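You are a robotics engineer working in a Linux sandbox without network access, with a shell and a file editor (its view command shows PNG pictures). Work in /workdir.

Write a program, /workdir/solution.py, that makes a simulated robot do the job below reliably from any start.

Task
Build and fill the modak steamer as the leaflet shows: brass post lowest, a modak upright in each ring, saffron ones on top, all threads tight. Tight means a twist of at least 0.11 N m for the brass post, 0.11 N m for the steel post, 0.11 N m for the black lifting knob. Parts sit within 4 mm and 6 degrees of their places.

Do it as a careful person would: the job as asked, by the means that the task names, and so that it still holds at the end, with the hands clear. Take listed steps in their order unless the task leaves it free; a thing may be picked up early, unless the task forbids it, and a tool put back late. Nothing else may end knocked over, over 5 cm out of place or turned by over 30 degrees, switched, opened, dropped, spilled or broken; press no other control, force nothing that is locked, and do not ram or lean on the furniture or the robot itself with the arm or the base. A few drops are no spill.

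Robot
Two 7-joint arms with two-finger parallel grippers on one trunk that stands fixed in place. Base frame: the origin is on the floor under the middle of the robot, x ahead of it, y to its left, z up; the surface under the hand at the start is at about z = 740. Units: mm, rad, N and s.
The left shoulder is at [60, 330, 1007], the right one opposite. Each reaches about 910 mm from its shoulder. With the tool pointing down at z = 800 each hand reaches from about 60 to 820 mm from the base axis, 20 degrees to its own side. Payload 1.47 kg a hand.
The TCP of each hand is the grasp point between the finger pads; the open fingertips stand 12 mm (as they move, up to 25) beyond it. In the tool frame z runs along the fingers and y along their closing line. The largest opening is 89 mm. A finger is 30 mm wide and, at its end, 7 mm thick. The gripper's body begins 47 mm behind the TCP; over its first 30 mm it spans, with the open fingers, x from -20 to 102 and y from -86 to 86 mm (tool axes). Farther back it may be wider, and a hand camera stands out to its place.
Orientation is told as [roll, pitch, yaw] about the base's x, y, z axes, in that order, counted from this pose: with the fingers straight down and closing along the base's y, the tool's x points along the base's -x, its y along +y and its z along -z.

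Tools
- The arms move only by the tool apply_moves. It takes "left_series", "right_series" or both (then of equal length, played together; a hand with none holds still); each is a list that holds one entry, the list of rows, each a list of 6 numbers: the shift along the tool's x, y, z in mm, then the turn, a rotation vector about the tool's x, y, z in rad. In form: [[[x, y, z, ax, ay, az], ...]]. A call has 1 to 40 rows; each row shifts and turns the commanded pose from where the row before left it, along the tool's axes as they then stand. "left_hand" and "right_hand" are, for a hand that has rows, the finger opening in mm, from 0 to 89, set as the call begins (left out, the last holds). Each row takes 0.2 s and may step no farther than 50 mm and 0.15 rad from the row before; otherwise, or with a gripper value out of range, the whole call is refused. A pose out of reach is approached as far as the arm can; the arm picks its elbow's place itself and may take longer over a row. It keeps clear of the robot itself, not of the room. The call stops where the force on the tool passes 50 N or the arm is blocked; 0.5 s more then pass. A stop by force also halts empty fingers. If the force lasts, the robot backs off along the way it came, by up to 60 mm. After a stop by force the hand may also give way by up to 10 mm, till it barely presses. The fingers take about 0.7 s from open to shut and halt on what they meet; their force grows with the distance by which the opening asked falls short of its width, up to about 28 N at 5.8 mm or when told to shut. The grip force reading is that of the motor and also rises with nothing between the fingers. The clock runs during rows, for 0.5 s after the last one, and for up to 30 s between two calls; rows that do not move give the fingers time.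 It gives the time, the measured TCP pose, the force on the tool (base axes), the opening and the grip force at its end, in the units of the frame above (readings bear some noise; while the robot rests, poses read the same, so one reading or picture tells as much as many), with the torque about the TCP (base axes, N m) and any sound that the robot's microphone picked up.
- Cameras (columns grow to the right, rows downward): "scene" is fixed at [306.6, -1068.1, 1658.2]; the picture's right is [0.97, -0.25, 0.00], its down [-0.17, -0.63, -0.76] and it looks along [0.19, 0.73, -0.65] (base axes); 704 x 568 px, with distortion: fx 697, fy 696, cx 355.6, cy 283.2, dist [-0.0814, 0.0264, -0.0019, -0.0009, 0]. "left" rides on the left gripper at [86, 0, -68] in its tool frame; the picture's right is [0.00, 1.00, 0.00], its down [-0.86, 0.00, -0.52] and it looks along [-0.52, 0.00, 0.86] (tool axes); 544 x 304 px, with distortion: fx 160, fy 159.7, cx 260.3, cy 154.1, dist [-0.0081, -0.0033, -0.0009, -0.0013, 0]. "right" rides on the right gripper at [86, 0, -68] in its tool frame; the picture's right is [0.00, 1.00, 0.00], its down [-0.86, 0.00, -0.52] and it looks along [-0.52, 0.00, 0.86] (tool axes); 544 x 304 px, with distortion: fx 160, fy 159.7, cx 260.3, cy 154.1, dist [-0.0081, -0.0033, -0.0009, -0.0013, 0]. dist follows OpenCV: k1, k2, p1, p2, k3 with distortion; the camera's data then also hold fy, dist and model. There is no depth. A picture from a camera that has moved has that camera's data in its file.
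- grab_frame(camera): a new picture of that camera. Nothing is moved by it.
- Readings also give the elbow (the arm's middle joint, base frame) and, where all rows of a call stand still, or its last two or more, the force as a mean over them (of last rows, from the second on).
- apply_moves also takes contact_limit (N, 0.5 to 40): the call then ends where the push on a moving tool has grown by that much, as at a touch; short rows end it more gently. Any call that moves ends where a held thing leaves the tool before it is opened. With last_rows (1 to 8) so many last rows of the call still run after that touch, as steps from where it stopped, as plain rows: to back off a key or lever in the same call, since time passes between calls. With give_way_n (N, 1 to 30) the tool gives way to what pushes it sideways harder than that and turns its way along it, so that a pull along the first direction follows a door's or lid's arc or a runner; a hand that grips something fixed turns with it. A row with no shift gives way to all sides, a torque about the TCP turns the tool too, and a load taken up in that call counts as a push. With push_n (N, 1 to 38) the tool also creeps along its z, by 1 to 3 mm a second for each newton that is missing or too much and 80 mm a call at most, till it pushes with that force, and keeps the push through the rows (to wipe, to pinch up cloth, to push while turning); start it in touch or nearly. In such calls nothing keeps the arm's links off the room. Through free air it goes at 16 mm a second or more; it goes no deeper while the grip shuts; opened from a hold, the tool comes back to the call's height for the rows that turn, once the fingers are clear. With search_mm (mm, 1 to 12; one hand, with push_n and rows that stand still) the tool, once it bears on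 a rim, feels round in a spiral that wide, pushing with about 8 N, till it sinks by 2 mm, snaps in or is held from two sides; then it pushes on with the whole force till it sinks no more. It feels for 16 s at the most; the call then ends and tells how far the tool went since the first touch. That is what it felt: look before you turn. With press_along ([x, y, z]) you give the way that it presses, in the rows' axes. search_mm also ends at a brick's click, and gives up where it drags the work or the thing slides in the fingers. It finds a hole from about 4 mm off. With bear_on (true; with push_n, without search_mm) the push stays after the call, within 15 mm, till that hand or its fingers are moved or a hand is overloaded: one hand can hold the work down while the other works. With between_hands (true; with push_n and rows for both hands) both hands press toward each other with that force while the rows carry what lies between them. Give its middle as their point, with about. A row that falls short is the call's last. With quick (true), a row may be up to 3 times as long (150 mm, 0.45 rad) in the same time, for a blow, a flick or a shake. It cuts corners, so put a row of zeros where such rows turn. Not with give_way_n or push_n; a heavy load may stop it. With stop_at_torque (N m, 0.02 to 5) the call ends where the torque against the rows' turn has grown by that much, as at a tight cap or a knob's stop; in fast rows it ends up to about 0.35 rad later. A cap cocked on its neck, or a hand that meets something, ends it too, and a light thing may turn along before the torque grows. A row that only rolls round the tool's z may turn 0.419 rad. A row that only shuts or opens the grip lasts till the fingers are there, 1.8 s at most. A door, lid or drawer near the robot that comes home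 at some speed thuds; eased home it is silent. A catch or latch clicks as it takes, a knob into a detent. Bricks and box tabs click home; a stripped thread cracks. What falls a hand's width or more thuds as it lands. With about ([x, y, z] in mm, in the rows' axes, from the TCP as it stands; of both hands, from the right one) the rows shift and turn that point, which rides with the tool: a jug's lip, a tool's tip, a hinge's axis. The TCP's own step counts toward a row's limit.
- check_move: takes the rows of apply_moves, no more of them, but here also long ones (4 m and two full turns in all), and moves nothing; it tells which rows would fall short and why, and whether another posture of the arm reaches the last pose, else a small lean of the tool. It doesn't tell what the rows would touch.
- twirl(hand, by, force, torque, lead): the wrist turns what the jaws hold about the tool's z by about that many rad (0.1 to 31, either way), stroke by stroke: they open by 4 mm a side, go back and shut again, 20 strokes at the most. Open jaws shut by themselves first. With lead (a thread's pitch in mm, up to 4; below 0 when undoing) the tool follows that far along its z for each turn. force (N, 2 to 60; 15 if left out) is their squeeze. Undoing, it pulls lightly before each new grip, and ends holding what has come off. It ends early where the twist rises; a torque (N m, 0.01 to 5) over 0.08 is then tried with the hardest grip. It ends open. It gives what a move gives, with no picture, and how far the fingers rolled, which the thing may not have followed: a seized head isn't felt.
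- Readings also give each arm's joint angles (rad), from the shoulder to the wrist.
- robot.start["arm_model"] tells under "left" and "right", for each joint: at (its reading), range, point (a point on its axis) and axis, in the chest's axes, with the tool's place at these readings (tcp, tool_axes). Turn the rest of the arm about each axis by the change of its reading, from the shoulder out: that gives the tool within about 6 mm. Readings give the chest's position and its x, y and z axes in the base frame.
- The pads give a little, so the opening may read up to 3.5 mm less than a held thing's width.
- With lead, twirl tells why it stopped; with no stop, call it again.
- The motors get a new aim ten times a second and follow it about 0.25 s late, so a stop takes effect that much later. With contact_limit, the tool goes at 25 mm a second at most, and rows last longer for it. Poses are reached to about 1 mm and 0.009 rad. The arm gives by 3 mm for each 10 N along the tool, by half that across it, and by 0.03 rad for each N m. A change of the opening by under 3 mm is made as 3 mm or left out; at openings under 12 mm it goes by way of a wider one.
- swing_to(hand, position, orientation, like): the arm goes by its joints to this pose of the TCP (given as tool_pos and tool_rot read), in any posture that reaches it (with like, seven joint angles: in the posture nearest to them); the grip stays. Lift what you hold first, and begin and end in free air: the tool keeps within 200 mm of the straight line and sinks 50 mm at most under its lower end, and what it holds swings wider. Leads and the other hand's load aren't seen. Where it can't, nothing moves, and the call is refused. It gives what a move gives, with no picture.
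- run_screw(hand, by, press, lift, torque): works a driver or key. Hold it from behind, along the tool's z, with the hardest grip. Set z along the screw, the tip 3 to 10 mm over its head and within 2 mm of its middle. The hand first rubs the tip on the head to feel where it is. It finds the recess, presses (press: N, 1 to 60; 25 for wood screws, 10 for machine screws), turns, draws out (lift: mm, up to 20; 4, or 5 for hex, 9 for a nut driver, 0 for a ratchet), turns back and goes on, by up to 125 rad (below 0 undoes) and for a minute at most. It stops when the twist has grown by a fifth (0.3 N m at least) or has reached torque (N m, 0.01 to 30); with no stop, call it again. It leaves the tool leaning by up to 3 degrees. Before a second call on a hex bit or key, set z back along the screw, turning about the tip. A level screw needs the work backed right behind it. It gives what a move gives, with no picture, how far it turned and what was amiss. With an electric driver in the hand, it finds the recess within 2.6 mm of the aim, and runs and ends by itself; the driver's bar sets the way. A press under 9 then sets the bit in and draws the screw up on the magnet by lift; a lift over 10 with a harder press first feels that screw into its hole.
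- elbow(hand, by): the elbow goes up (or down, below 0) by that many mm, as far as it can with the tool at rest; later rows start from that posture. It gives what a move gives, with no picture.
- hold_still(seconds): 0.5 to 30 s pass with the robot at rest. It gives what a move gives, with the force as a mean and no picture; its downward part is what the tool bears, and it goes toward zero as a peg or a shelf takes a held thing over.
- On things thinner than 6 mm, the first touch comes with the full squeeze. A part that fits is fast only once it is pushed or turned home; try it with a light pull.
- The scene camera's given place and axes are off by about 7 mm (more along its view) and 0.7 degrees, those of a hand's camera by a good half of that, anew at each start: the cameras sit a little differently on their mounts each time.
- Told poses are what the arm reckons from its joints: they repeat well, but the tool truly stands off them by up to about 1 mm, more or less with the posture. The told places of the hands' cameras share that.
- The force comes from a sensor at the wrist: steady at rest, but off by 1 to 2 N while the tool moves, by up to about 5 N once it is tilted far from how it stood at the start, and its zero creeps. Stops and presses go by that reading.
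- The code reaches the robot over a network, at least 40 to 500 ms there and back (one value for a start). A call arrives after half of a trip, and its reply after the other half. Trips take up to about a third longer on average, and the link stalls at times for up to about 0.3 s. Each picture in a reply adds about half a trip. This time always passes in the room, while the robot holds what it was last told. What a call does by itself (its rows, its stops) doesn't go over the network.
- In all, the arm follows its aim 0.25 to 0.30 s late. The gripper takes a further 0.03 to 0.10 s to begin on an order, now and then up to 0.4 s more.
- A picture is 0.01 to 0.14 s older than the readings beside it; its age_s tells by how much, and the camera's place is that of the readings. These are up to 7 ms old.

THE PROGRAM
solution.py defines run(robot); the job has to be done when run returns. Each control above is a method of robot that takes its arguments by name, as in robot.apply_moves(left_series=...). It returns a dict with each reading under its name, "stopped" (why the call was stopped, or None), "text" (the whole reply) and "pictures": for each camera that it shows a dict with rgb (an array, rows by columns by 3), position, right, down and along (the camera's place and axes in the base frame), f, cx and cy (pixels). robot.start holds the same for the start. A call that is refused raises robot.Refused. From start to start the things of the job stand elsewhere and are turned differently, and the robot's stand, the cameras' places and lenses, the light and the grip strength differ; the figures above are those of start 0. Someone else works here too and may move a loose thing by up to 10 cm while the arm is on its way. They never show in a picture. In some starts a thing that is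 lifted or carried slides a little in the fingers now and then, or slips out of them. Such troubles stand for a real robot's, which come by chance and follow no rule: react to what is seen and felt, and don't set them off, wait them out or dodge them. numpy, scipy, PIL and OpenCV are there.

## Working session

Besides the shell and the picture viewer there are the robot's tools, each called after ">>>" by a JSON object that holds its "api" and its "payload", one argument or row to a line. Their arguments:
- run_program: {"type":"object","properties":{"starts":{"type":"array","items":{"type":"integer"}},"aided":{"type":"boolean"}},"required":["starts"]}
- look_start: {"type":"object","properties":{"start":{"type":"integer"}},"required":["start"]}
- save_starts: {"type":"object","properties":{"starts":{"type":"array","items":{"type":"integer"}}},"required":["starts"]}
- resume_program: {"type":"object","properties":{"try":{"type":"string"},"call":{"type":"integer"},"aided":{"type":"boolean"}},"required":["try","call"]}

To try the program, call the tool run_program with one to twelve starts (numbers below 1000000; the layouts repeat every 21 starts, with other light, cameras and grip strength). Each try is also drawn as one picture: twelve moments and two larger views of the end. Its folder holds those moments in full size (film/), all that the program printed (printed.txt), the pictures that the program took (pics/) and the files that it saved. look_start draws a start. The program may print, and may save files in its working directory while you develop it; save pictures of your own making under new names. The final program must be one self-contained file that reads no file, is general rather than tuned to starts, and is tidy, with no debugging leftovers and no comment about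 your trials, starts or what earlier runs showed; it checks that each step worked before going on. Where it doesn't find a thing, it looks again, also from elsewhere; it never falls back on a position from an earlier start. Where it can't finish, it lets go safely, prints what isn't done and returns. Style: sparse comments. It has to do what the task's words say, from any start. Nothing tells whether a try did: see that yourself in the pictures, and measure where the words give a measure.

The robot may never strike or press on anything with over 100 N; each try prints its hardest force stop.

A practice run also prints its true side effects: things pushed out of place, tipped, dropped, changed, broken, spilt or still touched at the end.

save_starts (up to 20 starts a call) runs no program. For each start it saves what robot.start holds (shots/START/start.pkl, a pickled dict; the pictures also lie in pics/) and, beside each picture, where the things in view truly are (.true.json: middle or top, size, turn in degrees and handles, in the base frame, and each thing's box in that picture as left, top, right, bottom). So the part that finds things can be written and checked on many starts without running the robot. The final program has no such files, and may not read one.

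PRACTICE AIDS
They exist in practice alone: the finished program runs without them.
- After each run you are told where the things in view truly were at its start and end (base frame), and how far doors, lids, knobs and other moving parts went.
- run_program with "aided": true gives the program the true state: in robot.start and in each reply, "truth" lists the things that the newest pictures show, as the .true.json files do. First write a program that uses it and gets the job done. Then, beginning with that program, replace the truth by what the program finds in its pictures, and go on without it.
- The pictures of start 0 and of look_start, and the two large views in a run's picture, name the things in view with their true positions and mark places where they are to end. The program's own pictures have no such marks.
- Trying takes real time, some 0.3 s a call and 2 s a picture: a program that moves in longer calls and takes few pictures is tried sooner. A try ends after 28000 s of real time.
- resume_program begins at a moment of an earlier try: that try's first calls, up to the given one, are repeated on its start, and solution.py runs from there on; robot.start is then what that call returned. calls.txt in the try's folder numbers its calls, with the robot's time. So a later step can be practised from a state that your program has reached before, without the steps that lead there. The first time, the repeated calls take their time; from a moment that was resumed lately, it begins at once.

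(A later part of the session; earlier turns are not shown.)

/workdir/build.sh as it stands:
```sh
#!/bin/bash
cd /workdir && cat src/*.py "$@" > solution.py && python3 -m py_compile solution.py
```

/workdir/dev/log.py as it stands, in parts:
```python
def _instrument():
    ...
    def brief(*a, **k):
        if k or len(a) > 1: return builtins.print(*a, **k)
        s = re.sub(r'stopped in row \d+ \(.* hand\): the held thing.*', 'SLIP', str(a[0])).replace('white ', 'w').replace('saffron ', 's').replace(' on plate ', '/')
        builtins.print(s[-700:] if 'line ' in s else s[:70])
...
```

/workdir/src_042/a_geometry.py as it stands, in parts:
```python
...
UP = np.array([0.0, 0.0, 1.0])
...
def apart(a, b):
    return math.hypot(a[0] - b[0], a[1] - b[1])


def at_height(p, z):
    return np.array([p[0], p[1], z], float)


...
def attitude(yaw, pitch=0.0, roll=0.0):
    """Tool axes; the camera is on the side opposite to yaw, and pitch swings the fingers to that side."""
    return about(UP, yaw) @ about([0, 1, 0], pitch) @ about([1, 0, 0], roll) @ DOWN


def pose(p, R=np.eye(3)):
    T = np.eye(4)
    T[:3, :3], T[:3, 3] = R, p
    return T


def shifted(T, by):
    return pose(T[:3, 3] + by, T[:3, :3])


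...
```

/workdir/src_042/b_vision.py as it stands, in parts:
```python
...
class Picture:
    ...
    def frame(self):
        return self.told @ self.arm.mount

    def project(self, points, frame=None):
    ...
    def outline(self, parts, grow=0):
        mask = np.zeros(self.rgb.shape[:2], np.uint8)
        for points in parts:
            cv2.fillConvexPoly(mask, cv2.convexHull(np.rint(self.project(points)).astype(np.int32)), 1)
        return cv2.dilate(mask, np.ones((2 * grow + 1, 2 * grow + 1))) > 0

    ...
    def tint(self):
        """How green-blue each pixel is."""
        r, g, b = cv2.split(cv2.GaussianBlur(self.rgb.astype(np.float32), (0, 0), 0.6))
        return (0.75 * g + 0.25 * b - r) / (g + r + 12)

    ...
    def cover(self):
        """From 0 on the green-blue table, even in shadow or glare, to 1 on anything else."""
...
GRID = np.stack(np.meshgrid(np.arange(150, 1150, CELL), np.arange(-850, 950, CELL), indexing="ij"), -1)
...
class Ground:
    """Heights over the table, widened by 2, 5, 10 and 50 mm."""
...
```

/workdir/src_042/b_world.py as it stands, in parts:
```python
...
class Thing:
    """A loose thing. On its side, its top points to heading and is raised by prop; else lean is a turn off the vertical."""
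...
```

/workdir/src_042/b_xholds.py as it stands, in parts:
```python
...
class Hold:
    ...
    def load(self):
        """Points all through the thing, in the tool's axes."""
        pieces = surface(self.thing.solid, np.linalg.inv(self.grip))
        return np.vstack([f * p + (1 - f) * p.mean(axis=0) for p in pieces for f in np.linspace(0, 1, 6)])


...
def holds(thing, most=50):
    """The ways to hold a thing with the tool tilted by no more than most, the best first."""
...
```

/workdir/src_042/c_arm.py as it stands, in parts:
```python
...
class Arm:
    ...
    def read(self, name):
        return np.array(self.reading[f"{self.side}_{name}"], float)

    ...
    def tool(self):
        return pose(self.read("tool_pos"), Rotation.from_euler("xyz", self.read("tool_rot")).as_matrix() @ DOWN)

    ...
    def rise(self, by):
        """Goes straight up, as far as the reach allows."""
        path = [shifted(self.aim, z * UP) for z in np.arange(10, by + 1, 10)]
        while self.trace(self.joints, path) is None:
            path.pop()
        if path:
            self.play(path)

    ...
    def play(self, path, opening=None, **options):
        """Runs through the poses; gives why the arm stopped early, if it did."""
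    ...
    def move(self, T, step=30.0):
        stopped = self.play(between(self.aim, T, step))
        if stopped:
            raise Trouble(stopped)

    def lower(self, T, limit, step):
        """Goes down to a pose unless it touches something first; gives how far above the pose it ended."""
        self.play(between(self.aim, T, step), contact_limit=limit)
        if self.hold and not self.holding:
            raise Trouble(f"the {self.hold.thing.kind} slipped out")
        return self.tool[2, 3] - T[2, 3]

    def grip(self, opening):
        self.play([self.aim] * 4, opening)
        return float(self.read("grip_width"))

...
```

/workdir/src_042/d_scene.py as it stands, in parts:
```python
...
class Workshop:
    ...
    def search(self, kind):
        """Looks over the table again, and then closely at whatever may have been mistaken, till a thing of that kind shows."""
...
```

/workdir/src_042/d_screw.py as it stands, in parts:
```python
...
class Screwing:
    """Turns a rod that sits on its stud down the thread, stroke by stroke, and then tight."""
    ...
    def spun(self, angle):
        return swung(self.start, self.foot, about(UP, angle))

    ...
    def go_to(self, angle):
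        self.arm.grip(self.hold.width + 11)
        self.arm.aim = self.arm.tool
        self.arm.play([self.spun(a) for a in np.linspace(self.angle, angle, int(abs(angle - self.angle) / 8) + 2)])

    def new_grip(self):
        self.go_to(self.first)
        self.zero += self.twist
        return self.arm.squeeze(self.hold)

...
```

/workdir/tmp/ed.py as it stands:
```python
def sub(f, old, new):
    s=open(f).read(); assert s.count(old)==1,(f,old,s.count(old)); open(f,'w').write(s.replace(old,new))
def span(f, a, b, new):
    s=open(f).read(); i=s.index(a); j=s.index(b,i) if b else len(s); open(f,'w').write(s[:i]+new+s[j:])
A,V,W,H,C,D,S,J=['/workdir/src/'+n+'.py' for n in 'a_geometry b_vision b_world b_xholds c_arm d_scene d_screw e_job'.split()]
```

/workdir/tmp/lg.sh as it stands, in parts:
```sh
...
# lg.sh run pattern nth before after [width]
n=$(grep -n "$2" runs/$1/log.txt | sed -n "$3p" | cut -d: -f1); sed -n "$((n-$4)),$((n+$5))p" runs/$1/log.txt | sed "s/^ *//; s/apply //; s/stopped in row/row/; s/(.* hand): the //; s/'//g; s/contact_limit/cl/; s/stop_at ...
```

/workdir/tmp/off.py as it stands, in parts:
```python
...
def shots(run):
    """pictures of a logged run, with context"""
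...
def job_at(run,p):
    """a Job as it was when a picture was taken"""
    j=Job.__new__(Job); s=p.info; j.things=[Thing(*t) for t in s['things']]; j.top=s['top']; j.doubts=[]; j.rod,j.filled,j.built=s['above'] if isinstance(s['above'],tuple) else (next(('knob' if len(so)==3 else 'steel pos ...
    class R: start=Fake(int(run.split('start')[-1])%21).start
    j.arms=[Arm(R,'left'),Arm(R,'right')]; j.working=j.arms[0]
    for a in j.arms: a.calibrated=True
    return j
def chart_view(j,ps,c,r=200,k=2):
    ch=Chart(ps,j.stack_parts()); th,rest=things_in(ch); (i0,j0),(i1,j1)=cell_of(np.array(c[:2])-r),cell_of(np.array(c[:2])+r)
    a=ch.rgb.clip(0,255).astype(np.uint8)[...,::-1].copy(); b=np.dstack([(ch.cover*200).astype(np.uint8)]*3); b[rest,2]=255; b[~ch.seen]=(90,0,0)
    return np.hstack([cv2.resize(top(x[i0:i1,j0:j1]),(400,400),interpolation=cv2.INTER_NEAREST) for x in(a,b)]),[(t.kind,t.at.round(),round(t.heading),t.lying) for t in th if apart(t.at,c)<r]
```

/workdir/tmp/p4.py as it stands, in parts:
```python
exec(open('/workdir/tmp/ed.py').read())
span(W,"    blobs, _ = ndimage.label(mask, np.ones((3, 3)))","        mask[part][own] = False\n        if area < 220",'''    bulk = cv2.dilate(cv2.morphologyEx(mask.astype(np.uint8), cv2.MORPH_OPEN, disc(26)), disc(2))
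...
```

```bash
cd /workdir; cat > tmp/sw.py <<'E'
import re,sys,glob
import numpy as np
for f in sorted(glob.glob('/workdir/runs/%s*/log.txt'%sys.argv[1])):
    L=open(f).read().split('\n'); out=[]
    for i,l in enumerate(L):
        if l.strip()=='> run':
            k=i
            while '> seat' not in L[k]: k-=1
            T=re.search(r'T\[(.*?)\]\[(.*?)\]',L[k]); tilt=[float(x) for x in T.group(2).split()]
            j=i+1; P=[]; F=[]
            while '< run' not in L[j] and '!!' not in L[j]:
                m=re.search(r"apply . (\d+) (\{.*?\})? ?\[(.*?)\] F \[(.*?)\]",L[j]); j+=1
                if m and m.group(2) and 'stop_at' in m.group(2): P.append(eval(m.group(3))); F.append(np.hypot(*eval(m.group(4))[:2]))
            P=np.array(P); c=np.array([float(x) for x in T.group(1).split()])
            out.append('n%d peck%d tilt%.0f off%.1f F%.1f'%(len(P),(i-k)//3,np.hypot(*tilt[:2]),np.median(np.linalg.norm(P[:,:2]-c[:2],axis=1)),np.median(F)))
    print(f.split('/')[-2],' | '.join(out))
E
python3 tmp/sw.py 042; python3 tmp/sw.py 033; sed -n '1325,1357p' runs/042_start47/log.txt | sed "s/^ *//; s/apply //; s/stopped in row/row/; s/(.* hand): the //; s/'//g; s/contact_limit/cl/; s/  */ /g; s/left_hand\|right_hand/h/" | cut -c1-135
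```

```text
042_start42 n8 peck1 tilt0 off1.5 F1.7 | n8 peck7 tilt0 off3.4 F4.0 | n11 peck6 tilt0 off1.0 F1.2
042_start43 n8 peck1 tilt0 off1.8 F3.1 | n8 peck1 tilt0 off1.4 F2.7 | n12 peck4 tilt8 off4.8 F3.3
042_start44 n8 peck1 tilt0 off0.5 F2.3 | n8 peck4 tilt0 off1.4 F1.8 | n13 peck4 tilt0 off5.4 F4.0
042_start45 n8 peck6 tilt0 off1.4 F2.6 | n8 peck1 tilt0 off1.3 F2.8 | n11 peck3 tilt0 off2.4 F3.1
042_start46 n9 peck1 tilt0 off0.3 F1.9 | n8 peck1 tilt0 off0.9 F1.7
042_start47 n8 peck3 tilt0 off2.2 F2.7 | n8 peck1 tilt0 off1.9 F2.6 | n17 peck4 tilt0 off5.8 F3.9
042_start48 n8 peck6 tilt0 off1.7 F3.2 | n8 peck12 tilt0 off2.8 F3.5 | n12 peck3 tilt0 off3.7 F2.7
042_start49 n8 peck4 tilt0 off1.8 F2.6 | n8 peck1 tilt0 off0.7 F3.3 | n14 peck6 tilt0 off4.0 F4.7
042_start50 n8 peck6 tilt0 off0.9 F2.2 | n8 peck8 tilt0 off0.7 F2.5 | n11 peck4 tilt0 off1.0 F2.5
042_start51 n8 peck6 tilt0 off0.8 F2.3 | n8 peck4 tilt0 off0.7 F2.6 | n11 peck8 tilt0 off2.0 F2.8
033_start32 n8 peck1 tilt0 off0.7 F2.5 | n8 peck1 tilt0 off1.7 F1.6 | n12 peck1 tilt0 off2.4 F2.3
033_start33 n8 peck3 tilt0 off0.6 F1.6 | n8 peck1 tilt0 off1.0 F2.3 | n13 peck5 tilt0 off2.0 F3.0
033_start34 n8 peck4 tilt0 off1.7 F1.9 | n8 peck3 tilt0 off1.7 F2.6 | n13 peck4 tilt0 off5.5 F4.7
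033_start35 n8 peck4 tilt0 off2.5 F2.6 | n8 peck3 tilt0 off0.9 F2.4 | n15 peck16 tilt0 off3.0 F3.8
033_start36 n8 peck5 tilt0 off2.0 F2.9 | n8 peck1 tilt0 off1.4 F2.7 | n11 peck10 tilt0 off1.7 F2.3
033_start37 
033_start38 n8 peck1 tilt0 off1.3 F2.3 | n8 peck1 tilt0 off1.9 F2.4
033_start39 n8 peck3 tilt0 off1.0 F1.8 | n8 peck3 tilt0 off1.2 F1.8 | n11 peck1 tilt0 off1.3 F3.8
033_start40 n8 peck1 tilt0 off1.1 F3.4 | n8 peck1 tilt0 off1.2 F1.8 | n11 peck1 tilt0 off0.5 F1.9
033_start41 n8 peck6 tilt0 off2.5 F3.1 | n8 peck6 tilt0 off2.1 F3.1 | n16 peck4 tilt0 off5.9 F4.9
#712 r 4 {h: 47.0} [593.3, -303.3, 802.2] F [0.7, 0.3, 0.7] Tz 0.17 w 46.4 0.1 t1678 
#713 r 3 [592.7, -302.8, 844.0] F [0.7, 0.2, 0.2] Tz 0.16 w 46.4 0.1 t1680 
> plan knob@586.0,-290.0 h0 .
< plan plan(right tilt 0 w30 -> None)
> inspect right knob@586.0,-290.0 h0
#714 r 4 {h: 89.0} [593.7, -303.0, 845.0] F [0.7, 0.3, 0.4] Tz 0.18 w 88.5 0.1 t1682 
#715 r 12 [533.2, -244.4, 857.2] F [0.1, -0.6, 0.2] Tz 0.05 w 88.5 0.1 t1686 
#716 pic 175
fit knob@586.3,-291.5 h0 0.026
fit knob@599.8,-302.4 h138 lying 0.570
fit knob@573.4,-284.5 h335 lying 0.494
< inspect knob@586.3,-291.5 h0
> plan knob@586.3,-291.5 h0 .
< plan plan(right tilt 0 w30 -> None)
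> pick right hold(knob@586.3,-291.5 h0 w30)
#717 r 4 {h: 45.0} [533.3, -244.5, 857.1] F [0.1, -0.6, 0.3] Tz 0.05 w 44.8 0.0 t1689 
#718 r 9 [586.6, -291.5, 841.4] F [0.0, -0.6, 0.2] Tz 0.04 w 44.8 0.0 t1692 
#719 pic 176
> centre right hold(knob@586.3,-291.5 h0 w30) T[ 586.31 -291.47 804.5 ][ 0. 0. -175.8] .
#720 r 13 [586.1, -291.8, 841.2] F [-0.1, -0.7, 0.2] Tz 0.05 w 44.8 0.0 t1696 
#721 r 8 {cl: 3} [586.4, -291.7, 804.4] F [0.0, -0.5, 0.5] Tz 0.04 w 44.8 0.0 t1698 
#722 r 4 {h: 0.0} [586.5, -291.6, 804.7] F [0.1, -0.2, 0.6] Tz 0.04 w 31.5 28.2 t1700 
#723 r 4 {h: 45.0} [586.5, -291.6, 804.7] F [0.0, -0.5, 0.5] Tz 0.04 w 45.2 0.0 t1702 
#724 r 13 [586.3, -291.8, 805.1] F [0.2, -0.2, 0.3] Tz 0.04 w 45.2 0.1 t1706 
#725 r 1 {cl: 3} [586.4, -291.3, 805.0] F [0.0, -0.5, 0.3] Tz 0.05 w 45.2 0.1 t1707 
#726 r 4 {h: 0.0} [586.4, -291.3, 805.1] F [0.1, -0.3, 0.4] Tz 0.05 w 31.5 28.4 t1709 
#727 r 3 [585.9, -291.2, 841.7] F [0.2, -0.5, -0.4] Tz 0.04 w 31.5 27.8 t1711 
< fetch right
> find_stack right
#728 r 8 [604.2, -210.8, 969.9] F [-0.1, -0.4, -0.2] Tz 0.04 w 31.5 27.6 t1714 
#729 pic 177
holes (39, T[624.2 -83.02 895.2 ][ 0. 0. 86.])
< find_stack .
```

```bash
cd /workdir; ls runs/042_start47; sed -n '742,748p' runs/042_start47/calls.txt | cut -c1-400; cat > tmp/sw2.py <<'E'
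import re,sys,glob
import numpy as np
np.set_printoptions(precision=1,suppress=True,linewidth=200)
for f in sorted(glob.glob('/workdir/runs/%s*/log.txt'%sys.argv[1])):
    L=open(f).read().split('\n'); out=[]
    for i,l in enumerate(L):
        if l.strip()=='> run':
            k=i
            while '> seat' not in L[k]: k-=1
            T=re.search(r'seat (\w)\w* T\[(.*?)\]\[(.*?)\]',L[k]); c=np.array([float(x) for x in T.group(2).split()])
            j=i+1; R=[]
            while '< run' not in L[j] and '!!' not in L[j]:
                m=re.search(r"apply . (\d+) (\{.*?\})? ?\[(.*?)\] F \[(.*?)\]",L[j]); j+=1
                if m: R.append((m.group(2) or '',np.array(eval(m.group(3)))-c))
            idx=[n for n,r in enumerate(R[:-4]) if 'stop_at' in r[0]][:6]
            if c[2]>940 or len(sys.argv)>2: print(f.split('/')[-2][-2:],T.group(1),c.round(),' '.join('%+.0f%+.0f>%+.0f%+.0f'%(*R[n+1][1][:2],*R[n+2][1][:2]) for n in idx))
E
python3 tmp/sw2.py 042;  python3 tmp/sw2.py 042_start4[789] all
```

```text
calls.txt
film
film.png
log.txt
pics
printed.txt
scenery.npz
shots.pkl
solution.py
742 1740.9 s apply_moves
743 1743.7 s apply_moves
744 1750.2 s apply_moves
745 1752.4 s apply_moves
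746 1759.7 s apply_moves
747 1762.1 s apply_moves
748 1768.5 s apply_moves
42 r [620. -49. 961.] +0+1>-1-0 +1-1>+2-0 +0+1>+1+0 +1+0>-1+1 +1-0>-1+0 +1-1>-0+1
43 l [695.  92. 963.] +2+2>+1-3 +3+4>+0-3 +4+4>-2-4 +6+4>+2-3 +4+3>-1-4 +6+5>-0-5
44 l [625. 146. 961.] +1+1>+1+0 +3+3>-2-3 +4+5>-2-4 +5+6>-1-2 +4+4>-1-4 +4+6>-2-3
45 l [614.  69. 961.] -1-1>+0+3 -3-3>+1-0 -1-2>+2+2 -3-3>+0+3 -2-4>+2+0 -1-2>-1+2
47 r [624. -83. 961.] +1+4>+2-3 -0+9>+1-5 -0+8>+1-4 -1+4>+2+0 +0+5>+0-4 -0+7>+2-3
48 l [623.   5. 961.] -2-2>+2+3 -4-4>+0+2 -4-4>+3+4 -4-5>-0+3 -3-3>+3+2 -2-3>-1+2
49 l [511. 165. 961.] -2-1>+2+2 +0-0>+0+1 +1+1>-0-0 +2+2>-3-3 +5+4>-1-3 +5+5>-2-3
50 l [649.  53. 961.] -0+0>+1+2 -1-1>-0-0 -0-0>+1+1 -1-1>+2+1 -1-1>+1+2 -1-1>-0+1
51 l [621. 248. 961.] +2+0>-2-1 +2+1>+1-2 +2+2>-2-2 +2+3>+0-1 +2+2>-1-1 +2+1>-2-2
47 r [621. -81. 826.] +0-1>-2+2 +0-2>-1+2 +2-2>-1-1 +0-0>+2-0 +1+0>-1-2 +1+2>+1-1
47 r [622. -81. 888.] +0+1>+0-2 +0+4>+0-4 +1+4>+1-1 +1+2>-1-3 +1+2>+1-1 +1+1>-0-2
47 r [624. -83. 961.] +1+4>+2-3 -0+9>+1-5 -0+8>+1-4 -1+4>+2+0 +0+5>+0-4 -0+7>+2-3
48 r [622.   1. 826.] +0+1>-1+1 +1+1>-0-3 +1+4>+2-0 +1+3>-1-2 +0-0>+1-0 +1+0>-0-1
48 l [624.   2. 888.] +2+0>-0-2 +2-1>-1-0 -3-2>+2+2 -1-3>-3+1 +2-0>-1-2 +3+1>-4-2
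48 l [623.   5. 961.] -2-2>+2+3 -4-4>+0+2 -4-4>+3+4 -4-5>-0+3 -3-3>+3+2 -2-3>-1+2
49 l [508. 166. 826.] +2+0>+0+0 +1+1>-1-1 +1-2>-2+0 -2-0>+1-0 +3-1>-4+2 +3-3>-0-2
49 l [508. 165. 888.] -0-0>+0+0 +0-0>+1+0 +0-0>+0+1 -0-1>+1+1 -0-1>+0+1 -0-1>+1+2
49 l [511. 165. 961.] -2-1>+2+2 +0-0>+0+1 +1+1>-0-0 +2+2>-3-3 +5+4>-1-3 +5+5>-2-3
```

```bash
cd /workdir; grep -h "STOP" runs/042_start47/log.txt | sed 's/.*STOP //; s/row [0-9]*//' | sort | uniq -c; grep -rh "commanded pose is" runs/*/printed.txt | sed 's/row [0-9]*//' | sort | uniq -c | sort -rn | head -5 | cut -c1-300; sed -n '1480,1530p' runs/042_start47/log.txt | grep "top T\|holes"; ls dev; cat dev/e18.py | head -40
```

```text
      4 stopped in  (left hand): the force on the tool changed by as much as was asked; the commanded pose now l
      1 stopped in  (left hand): the force on the tool changed by as much as was asked; the commanded pose now li
      1 stopped in  (left hand): the held thing left the tool; the commanded pose is now the measured one
     22 stopped in  (right hand): the force on the tool changed by as much as was asked; the commanded pose now 
      5 stopped in  (right hand): the force on the tool changed by as much as was asked; the commanded pose now l
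      1 stopped in  (right hand): the held thing left the tool; the commanded pose is now the measured one
      1 stopped in  (right hand): the held thing left the tool; the commanded pose is now the measured one heard: thud
      4 stopped in  (right hand): the torque grew by the amount asked; the commanded pose is now the measured on
      5 steel post: stopped in  (right hand): the held thing left the tool; the commanded pose is now the measured one
      2 moving the knob clear of the stack: stopped in  (left hand): the held thing left the tool; the commanded pose is now the measured one
      2 brass post: stopped in  (right hand): the held thing left the tool; the commanded pose is now the measured one
      1 white modak 4 on plate 2: stopped in  (right hand): the held thing left the tool; the commanded pose is now the measured one
      1 white modak 3 round the steel post: stopped in  (right hand): the held thing left the tool; the commanded pose is now the measured one
   holes None
   holes (31, 'T[637.25 -70.48 895.2 ][ 0.   0.  28.8]')
   holes (34, 'T[637.95 -70.24 895.2 ][ 0.   0.  28.7]')
    top T[637.95 -70.24 895.2 ][ 0.   0.  28.7]
    holes (29, 'T[638.24 -70.04 895.2 ][ 0.   0.  28.8]')
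     top T[638.24 -70.04 895.2 ][ 0.   0.  28.8]
e1.py
e10.py
e11.py
e12.py
e13.py
e14.py
e15.py
e16.py
e17.py
e18.py
e2.py
e3.py
e4.py
e5.py
e6.py
e7.py
e8.py
e9.py
lib0.py
log.py
x1.py
x2.py
x3.py


def _inject():
    def work(self):
        for a in self.arms: self.ready(a)
        rng = np.random.default_rng(int(self.things[0].at[0] * 100)); f = open('closings.txt', 'w')
        ms = sorted((t for t in self.things if 'modak' in t.kind), key=lambda t: t.at[1])
        for k, m in enumerate(ms):
            arm = self.nearest_arm(m.at)
            try:
                self.take_turn(arm); m = self.inspect(arm, m); ground, bare = self.ground(), self.ground(m)
                if m.lying: continue
                hold = next(h for h, a in self.picks(m, ground, bare) if a is arm); arm.grip(53)
                T, hover = self.come_over(arm, self.pick_poses(arm, hold, ground, bare), ground)
                self.come_down(arm, hold, T)
            except (Trouble, StopIteration):
                arm.rise(60); continue
            turns = [a for a in range(-15, 16, 1) if hand_clear(swung(T, at_height(m.at, 750), about(UP, a)), bare, 53)]
            hits = 0
            for n in range(26):
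                start, ask, dz, a = rng.choice([53, 41.5]), rng.choice([37.3, 36.6, 35.9]), rng.choice([-2.3, 0, 4]), rng.choice(turns)
                S = shifted(swung(T, at_height(m.at, 750), about(UP, a)), dz * UP)
                arm.play(between(arm.aim, S) + [S])
                if start < 53: arm.play([S] * 2, start)
                t0 = arm.reading['t']; s1 = arm.play([S], ask); r1 = (arm.reading['t'] - t0, arm.read('grip_width'), arm.read('grasp_force'))
                s2 = arm.play([arm.aim] * 2)
                print(k, n, arm.side, '%.1f %.1f' % tuple(m.at), start, ask, dz, '%.1f %.0f' % (heading_of(S[:3, 1]), math.degrees(math.acos(min(1, -S[2, 2])))),
                      '%.2f %.1f %.1f' % r1, arm.read('grip_width'), arm.read('grasp_force'), int(bool(s1)), int(bool(s2)), file=f, flush=True)
                arm.play([arm.aim], 53); hits += bool(s1 or s2)
                if hits >= 3: break
            arm.rise(70)
    Job.work = work


_inject()
```

```bash
cd /workdir; cat dev/e17.py dev/e16.py | head -80; cat tmp/fake.py
```

```text
def _inject():
    def work(self):
        arm = self.arms[0]; self.ready(arm)
        def truth(at):
            r = arm.robot.grab_frame(camera='scene')
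            L = r['truth']; L = L.get('things', L) if isinstance(L, dict) else L
            if isinstance(L, dict): L = [t for v in L.values() for t in (v['things'] if isinstance(v, dict) else v)]
            L = [t for t in L if 'modak' in t['name'] and apart(t['centre'], at) < 15]
            if not L:
                r = arm.robot.grab_frame(camera='left'); L = r['truth']; L = L.get('things', L) if isinstance(L, dict) else L
                L = [t for t in L if 'modak' in t['name'] and apart(t['centre'], at) < 15]
            if not L: return '?'
            t = L[0]
            return '[%s %s y%s t%s]' % (','.join('%.0f' % v for v in t['centre']), ','.join('%.0f' % v for v in t['size']), t['yaw'], t['tilt'])
        ms = sorted((t for t in self.things if 'modak' in t.kind), key=lambda t: abs(apart(t.at, arm.shoulder) - 540))
        for k in range(5):
            while ms:
                try:
                    m = self.inspect(arm, ms.pop(0)); ground, bare = self.ground(), self.ground(m)
                    hold = next(h for h, a in self.picks(m, ground, bare)); arm.grip(53)
                    T, hover = self.come_over(arm, self.pick_poses(arm, hold, ground, bare), ground)
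                    self.come_down(arm, hold, T)
                except (Trouble, StopIteration): continue
                out = ['tool yaw %.0f tilt %.0f' % (heading_of(T[:3, 1]), math.degrees(math.acos(min(1, -T[2, 2])))), truth(m.at)]
                def close(a, show=True):
                    arm.grip(a + 6); arm.grip(a); S = 'S' if arm.reading['stopped'] else ''
                    arm.play([arm.aim] * 2); out.append('%s%.1f>%.1f/%.1f' % (S, a, arm.read('grip_width'), arm.read('grasp_force')))
                    if show: out.append(truth(m.at))
                for a in (37.1, 36.5, 36, 35.5): close(a, a in (37.1, 35.5))
                close(37.1, False)
                print(*out, flush=True); out = ['   turned']
                for ang in (8, 16, 30, 60):
                    arm.grip(53); S = swung(T, at_height(m.at, 750), about(UP, ang))
                    if not hand_clear(S, bare, 53): break
                    arm.move(S); out.append('%d:' % ang); close(37.1, False)
                out.append(truth(m.at))
                print(*out, flush=True)
                arm.grip(53); arm.rise(70); break
    Job.work = work


_inject()


def _inject():
    def work(self):
        arm = self.arms[0]; self.ready(arm)
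        y = self.of_kind('base')[0].at[1]
        if y > 100: series = [[(37.1, 6)] * 9, [(37.1, 16)] * 9, [(37.1, 3.1)] * 9, [(36.5, 6)] * 9]
        elif y > 0: series = [[(a, d) for a in (37.1, 36.5, 36, 35.5, 35.5, 35.5, 36, 36.5, 37.1)] for d in (6, 6, 3.1, 3.1)]
        else: series = [[(a, 6) for a in (37.1, 36, 35, 34, 33, 34, 35, 36, 37.1)]] * 2
        ms = sorted((t for t in self.things if 'modak' in t.kind), key=lambda t: abs(apart(t.at, arm.shoulder) - 540))
        for s in series:
            while ms:
                try:
                    m = self.inspect(arm, ms.pop(0)); ground, bare = self.ground(), self.ground(m)
                    hold = next(h for h, a in self.picks(m, ground, bare)); arm.grip(53)
                    T, hover = self.come_over(arm, self.pick_poses(arm, hold, ground, bare), ground)
                    self.come_down(arm, hold, T)
                except (Trouble, StopIteration): continue
                out = []
                for a, d in s:
                    arm.grip(a + d); arm.grip(a); S = 'S' if arm.reading['stopped'] else ''
                    arm.play([arm.aim] * 2); out.append('%s%.1f>%.1f/%.1f' % (S, a, arm.read('grip_width'), arm.read('grasp_force')))
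                print('d%.0f' % d, *out, flush=True)
                arm.grip(53); arm.move(hover); break
        arm.rise(80); out = []
        for a in (37.1, 37.1, 37.1, 36.5, 36, 35.5, 35, 34.5):
            arm.grip(a + 6); arm.grip(a); arm.play([arm.aim] * 2); out.append('%.1f>%.1f/%.1f' % (a, arm.read('grip_width'), arm.read('grasp_force')))
        print('air', *out, flush=True)
    Job.work = work


_inject()
import pickle, numpy as np
class Fake:
    def __init__(s, n): s.start = pickle.load(open(f'/workdir/shots/{n}/start.pkl','rb'))
```

```bash
cd /workdir; python3 - <<'E'
import pickle,numpy as np
s=pickle.load(open('/workdir/shots/5/start.pkl','rb'))
def plain(x):
    if isinstance(x,dict): return {k:plain(v) for k,v in x.items()}
    if isinstance(x,(list,tuple,np.ndarray)): return [plain(v) for v in x]
    return float(x) if not isinstance(x,str) else x
open('dev/model.py','w').write('\nMODEL = %r\n'%plain(s['arm_model']))
E
cat > dev/e19.py <<'E'


def run(robot):
    np.set_printoptions(precision=1, suppress=True, linewidth=220)
    robot.start.setdefault('arm_model', MODEL)
    arm = Arm(robot, SIDE); arm.opening = 0.0
    knob = Thing('knob', np.array(AXIS[:2]), level=AXIS[2] - 64.5)
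    hold = next(holds(knob)); T = pose(AXIS, attitude(YAW))
    print(arm.tool[:3, 3], (T @ np.linalg.inv(hold.grip))[:3, 3])
    out = []
    gt = Screwing.go_to
    def go_to(self, angle):
        a = arm.tool[:3, 3] - T[:3, 3]; F = arm.read('force'); gt(self, angle); b = arm.tool[:3, 3] - T[:3, 3]
        out.append('%+.0f%+.0f%+.0f F%.1f>%+.1f%+.1f%+.0f' % (*a, np.hypot(*F[:2]), *b))
    Screwing.go_to = go_to
    tg = Screwing.tighten
    def tighten(self):
        r = tg(self); out.append('[%s %.2f]' % (r, self.twist)); return r
    Screwing.tighten = tighten
    try: print(Screwing(arm, hold, shifted(T, 4 * UP), Ground(np.zeros(GRID.shape[:2], np.float32))).run())
    except Trouble as e: print(e)
    print(len(out), ' | '.join(out))
    arm.grip(45); arm.rise(60)


SIDE, AXIS, YAW = 'right', [624.2, -83.02, 961.3], -154
E
python3 - <<'E'
exec(open('/workdir/tmp/ed.py').read())
sub(S,'''        self.arm.play([self.spun(a) for a in np.linspace(self.angle, angle, int(abs(angle - self.angle) / 8) + 2)])
''','''        self.arm.play([self.spun(a) for a in np.linspace(self.angle, angle, int(abs(angle - self.angle) / 8) + 2)])
        # A grip off the axis would rock the stack.
        if apart(self.arm.tool[:3, 3], self.spun(angle)[:3, 3]) > 1:
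            self.arm.aim = self.arm.tool
            self.arm.move(self.spun(angle))
''')
E
./build.sh dev/model.py dev/e19.py
```

```text
(no output)
```

>>> {"api": "resume_program", "payload": {
  "try": "042_start47",
  "call": 741
}}

```text
start 47: the program ran to its end; ended at 1991 s after 74 calls; force stops 0; side effects: none; picture: runs/043_start47/film.png
truly, at the start (base frame, mm): steamer base middle [620.0, -79.0, 763.0], turned -90.0 degrees; steamer plate middle [508.0, 121.0, 747.0], turned -106.0 degrees; white modak middle [533.0, -398.0, 761.0], turned -68.0 degrees; white modak middle [768.0, -375.0, 761.0], turned 165.0 degrees; white modak middle [441.0, -176.0, 761.0], turned -8.0 degrees; white modak middle [799.0, -152.0, 761.0], turned -46.0 degrees; steamer plate middle [720.0, 359.0, 747.0], turned -100.0 degrees; white modak middle [517.0, -288.0, 761.0], turned 74.0 degrees; white modak middle [583.0, -333.0, 761.0], turned -98.0 degrees; white modak middle [384.0, -250.0, 761.0], turned 32.0 degrees; white modak middle [651.0, -345.0, 761.0], turned -41.0 degrees; steamer plate middle [789.0, 159.0, 747.0], turned -55.0 degrees; saffron modak middle [771.0, -262.0, 761.0], turned 124.0 degrees; saffron modak middle [413.0, -31.0, 761.0], turned -98.0 degrees; saffron modak middle [486.0, -39.0, 761.0], turned -168.0 degrees; saffron modak middle [698.0, -467.0, 761.0], turned 54.0 degrees
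truly, at the end (base frame, mm): steamer base middle [625.0, -83.0, 763.0], turned -102.0 degrees; steamer plate middle [625.0, -83.0, 779.0], turned -13.0 degrees; white modak middle [577.0, -73.0, 796.0], turned -73.0 degrees; white modak middle [610.0, -132.0, 857.0], turned -122.0 degrees; white modak middle [638.0, -37.0, 796.0], turned 47.0 degrees; white modak middle [579.0, -68.0, 857.0], turned -78.0 degrees; steamer plate middle [625.0, -83.0, 840.0], turned -108.0 degrees; white modak middle [615.0, -133.0, 796.0], turned 146.0 degrees; white modak middle [673.0, -101.0, 857.0], turned -118.0 degrees; white modak middle [673.0, -95.0, 796.0], turned 17.0 degrees; white modak middle [642.0, -37.0, 857.0], turned 23.0 degrees; steamer plate middle [625.0, -83.0, 901.0], turned -112.0 degrees; saffron modak middle [771.0, -262.0, 761.0], turned 124.0 degrees; saffron modak middle [413.0, -31.0, 761.0], turned -98.0 degrees; saffron modak middle [486.0, -39.0, 761.0], turned -168.0 degrees; saffron modak middle [698.0, -467.0, 761.0], turned 54.0 degrees
[622.6 -81.4 967.8] [624.2 -83.  896.8]
True
15 +1+3+6 F4.9>-0.6+0.1+4 | +0+5+4 F5.5>-0.5-0.1+4 | -1+6+4 F5.0>+0.0+0.0+4 | +1+2+3 F3.9>-0.1-1.4+3 | +1-1+3 F0.5>-0.2+0.0+3 | +1-2+3 F2.4>-0.4+0.1+4 | +1-2+3 F3.5>-0.2-0.1+4 | +1-1+3 F2.4>+0.1-0.8+4 | +0-1+4 F1.2>-0.4+0.8+0 | +1-2+0 F3.5>+0.1+0.0+4 | +1-1+4 F2.5>-0.1-0.3+4 | +1-1+3 F2.1>-0.2+0.4+1 | +2-1+1 F1.2>+0.3+0.1+4 | [True 0.17] | +0+1+3 F1.9>-0.5-0.7+2
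```

```bash
cd /workdir; cat > dev/e20.py <<'E'


_gt = Screwing.go_to
def _go_to(self, angle):
    if self.first - self.angle > 150:
        by = 0.4 * at_height(self.arm.tool[:3, 3] - self.spun(self.angle)[:3, 3], 0)
        self.start, self.foot = shifted(self.start, by), self.foot + by
    _gt(self, angle)
Screwing.go_to = _go_to
E
./build.sh dev/model.py dev/e20.py dev/e19.py
```

```text
(no output)
```

>>> {"api": "resume_program", "payload": {
  "try": "042_start47",
  "call": 741
}}

```text
start 47: the program ran to its end; ended at 1961 s after 66 calls; force stops 0; side effects: none; picture: runs/044_start47/film.png
truly, at the start (base frame, mm): steamer base middle [620.0, -79.0, 763.0], turned -90.0 degrees; steamer plate middle [508.0, 121.0, 747.0], turned -106.0 degrees; white modak middle [533.0, -398.0, 761.0], turned -68.0 degrees; white modak middle [768.0, -375.0, 761.0], turned 165.0 degrees; white modak middle [441.0, -176.0, 761.0], turned -8.0 degrees; white modak middle [799.0, -152.0, 761.0], turned -46.0 degrees; steamer plate middle [720.0, 359.0, 747.0], turned -100.0 degrees; white modak middle [517.0, -288.0, 761.0], turned 74.0 degrees; white modak middle [583.0, -333.0, 761.0], turned -98.0 degrees; white modak middle [384.0, -250.0, 761.0], turned 32.0 degrees; white modak middle [651.0, -345.0, 761.0], turned -41.0 degrees; steamer plate middle [789.0, 159.0, 747.0], turned -55.0 degrees; saffron modak middle [771.0, -262.0, 761.0], turned 124.0 degrees; saffron modak middle [413.0, -31.0, 761.0], turned -98.0 degrees; saffron modak middle [486.0, -39.0, 761.0], turned -168.0 degrees; saffron modak middle [698.0, -467.0, 761.0], turned 54.0 degrees
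truly, at the end (base frame, mm): steamer base middle [626.0, -79.0, 763.0], turned -101.0 degrees; steamer plate middle [626.0, -78.0, 779.0], turned -11.0 degrees; white modak middle [578.0, -70.0, 796.0], turned -71.0 degrees; white modak middle [612.0, -128.0, 857.0], turned -122.0 degrees; white modak middle [638.0, -32.0, 796.0], turned 48.0 degrees; white modak middle [580.0, -64.0, 857.0], turned -77.0 degrees; steamer plate middle [626.0, -78.0, 840.0], turned -107.0 degrees; white modak middle [675.0, -95.0, 857.0], turned -117.0 degrees; white modak middle [674.0, -89.0, 796.0], turned 19.0 degrees; white modak middle [643.0, -32.0, 857.0], turned 24.0 degrees; steamer plate middle [626.0, -78.0, 901.0], turned -110.0 degrees; saffron modak middle [771.0, -262.0, 761.0], turned 124.0 degrees; saffron modak middle [413.0, -31.0, 761.0], turned -98.0 degrees; saffron modak middle [486.0, -39.0, 761.0], turned -168.0 degrees; saffron modak middle [698.0, -467.0, 761.0], turned 54.0 degrees; brass post middle [626.0, -79.0, 811.0], turned 114.0 degrees
[622.6 -81.4 967.8] [624.2 -83.  896.8]
True
14 +2+4+6 F4.8>+0.7+0.9+4 | +1+6+4 F4.1>-0.3+3.9+3 | +2+4+3 F0.7>+2.1+3.3+4 | +1+5+4 F2.3>+1.4+4.6+4 | +2+4+3 F1.9>+1.3+4.2+1 | +2+4+0 F1.2>+1.3+4.0+1 | +2+4+1 F1.6>+1.4+3.8+1 | +2+4+0 F2.3>+1.2+4.0+0 | +2+4+0 F2.8>+1.6+3.5+4 | +2+5+4 F1.4>+1.5+3.6+1 | +1+5+1 F2.9>+2.2+4.9+3 | +2+5+4 F0.6>+1.5+4.6+4 | [True 0.18] | +2+5+4 F1.6>+1.7+3.8+2
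```

```bash
cd /workdir; cat > tmp/mf.py <<'E'
import re,glob
for f in sorted(glob.glob('/workdir/runs/0[34]*/log.txt')):
    L=open(f).read().split('\n'); out=[]
    for i,l in enumerate(L):
        m=re.search(r'< inspect (\w+ modak@\S+ h\S+( lying)?)',l)
        if not m: continue
        j=i-1; fits=[]
        while L[j].strip().startswith('fit'): fits.append(L[j].strip()); j-=1
        if len(fits)>1:
            v=[x.split()[-1] for x in fits if x[4:].rsplit(' ',1)[0]==m.group(1)]
            out.append(('L' if m.group(2) else 'U')+(v[0] if v else '?'))
    if out: print(f.split('/')[-2],*out)
E
python3 tmp/mf.py; cat > tmp/ph.py <<'E'
exec(open('/workdir/tmp/off.py').read())
ps=shots('/workdir/runs/042_start50')
for k,at in ((101,(890.5,-239.9)),(102,(890.1,-238.7)),(97,(824.3,-244.6)),(93,(730.2,-160.2))):
    p=ps[k-1]; m=Thing('white modak',np.array(at)); ins=p.outline(m.parts)&p.unblocked
    print(k,ins.sum(),p.cover[ins].mean(),p.tint[ins].mean(),p.rgb[ins].mean(0),p.project([*at,755]))
E
python3 tmp/ph.py
```

```text
030_start3 L0.040 L0.044 L0.056
030_start9 L0.085
031_start10 L0.049 L0.044 L0.042 L0.052 L0.046 L0.061
031_start11 L0.034
031_start14 L0.055
032_start19 L0.133
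032_start20 L0.045 L0.046 L0.194 L0.295
033_start32 L0.116 L0.069 L0.089 L0.083 L0.095 L0.098 L0.111 L0.111 L0.110 L0.110 L0.109 L0.118 L0.101 L0.092 L0.100 L0.093 L0.093 L0.052 L0.052 L0.069
033_start33 L0.145 L0.131 L0.128 L0.084
033_start38 L0.085 L0.085 L0.084 L0.085 L0.085 L0.086 L0.086 L0.087 L0.085 L0.085 L0.086
033_start41 L0.104
042_start47 L0.092 L0.084
042_start50 U0.160 U0.147
101 1646 0.97679955 0.0058466736 [126.55 129.85 121.85] [261.83 101.37]
102 1627 0.9720328 0.0069375886 [127.25 130.68 122.71] [252.27 100.67]
97 1635 0.9753902 0.0048146355 [120.47 123.9  112.17] [253.36 101.87]
93 1663 0.9674704 0.0065311356 [109.63 113.34 100.67] [252.27  98.75]
```

```bash
cd /workdir; cat > tmp/ph.py <<'E'
exec(open('/workdir/tmp/off.py').read())
run='/workdir/runs/042_start50'; ps=shots(run); ims=[]
first=next(k for k,p in enumerate(ps) if any(apart(t[1],(890,-237))<15 for t in p.info['things'] or []))
print(first)
for k in (first-1,100):
    p=ps[k]; j=job_at(run,p); im,th=chart_view(j,[p],(870,-237),130); print(k+1,p.info['ctx'],th,p.frame[:3,3]); ims.append(im)
cv2.imwrite('tmp/o.png',np.vstack(ims))
E
python3 tmp/ph.py
```

```text
97
97 ['add_modak', 'fetch', 'inspect'] [('white modak', array([ 891., -233.]), 0, False), ('white modak', array([ 824., -245.]), 0, False)] [ 829.89 -245.66  896.85]
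101 ['add_plate', 'look_ahead', 'move_aside', 'inspect'] [] [ 892.45 -237.56  896.45]
```

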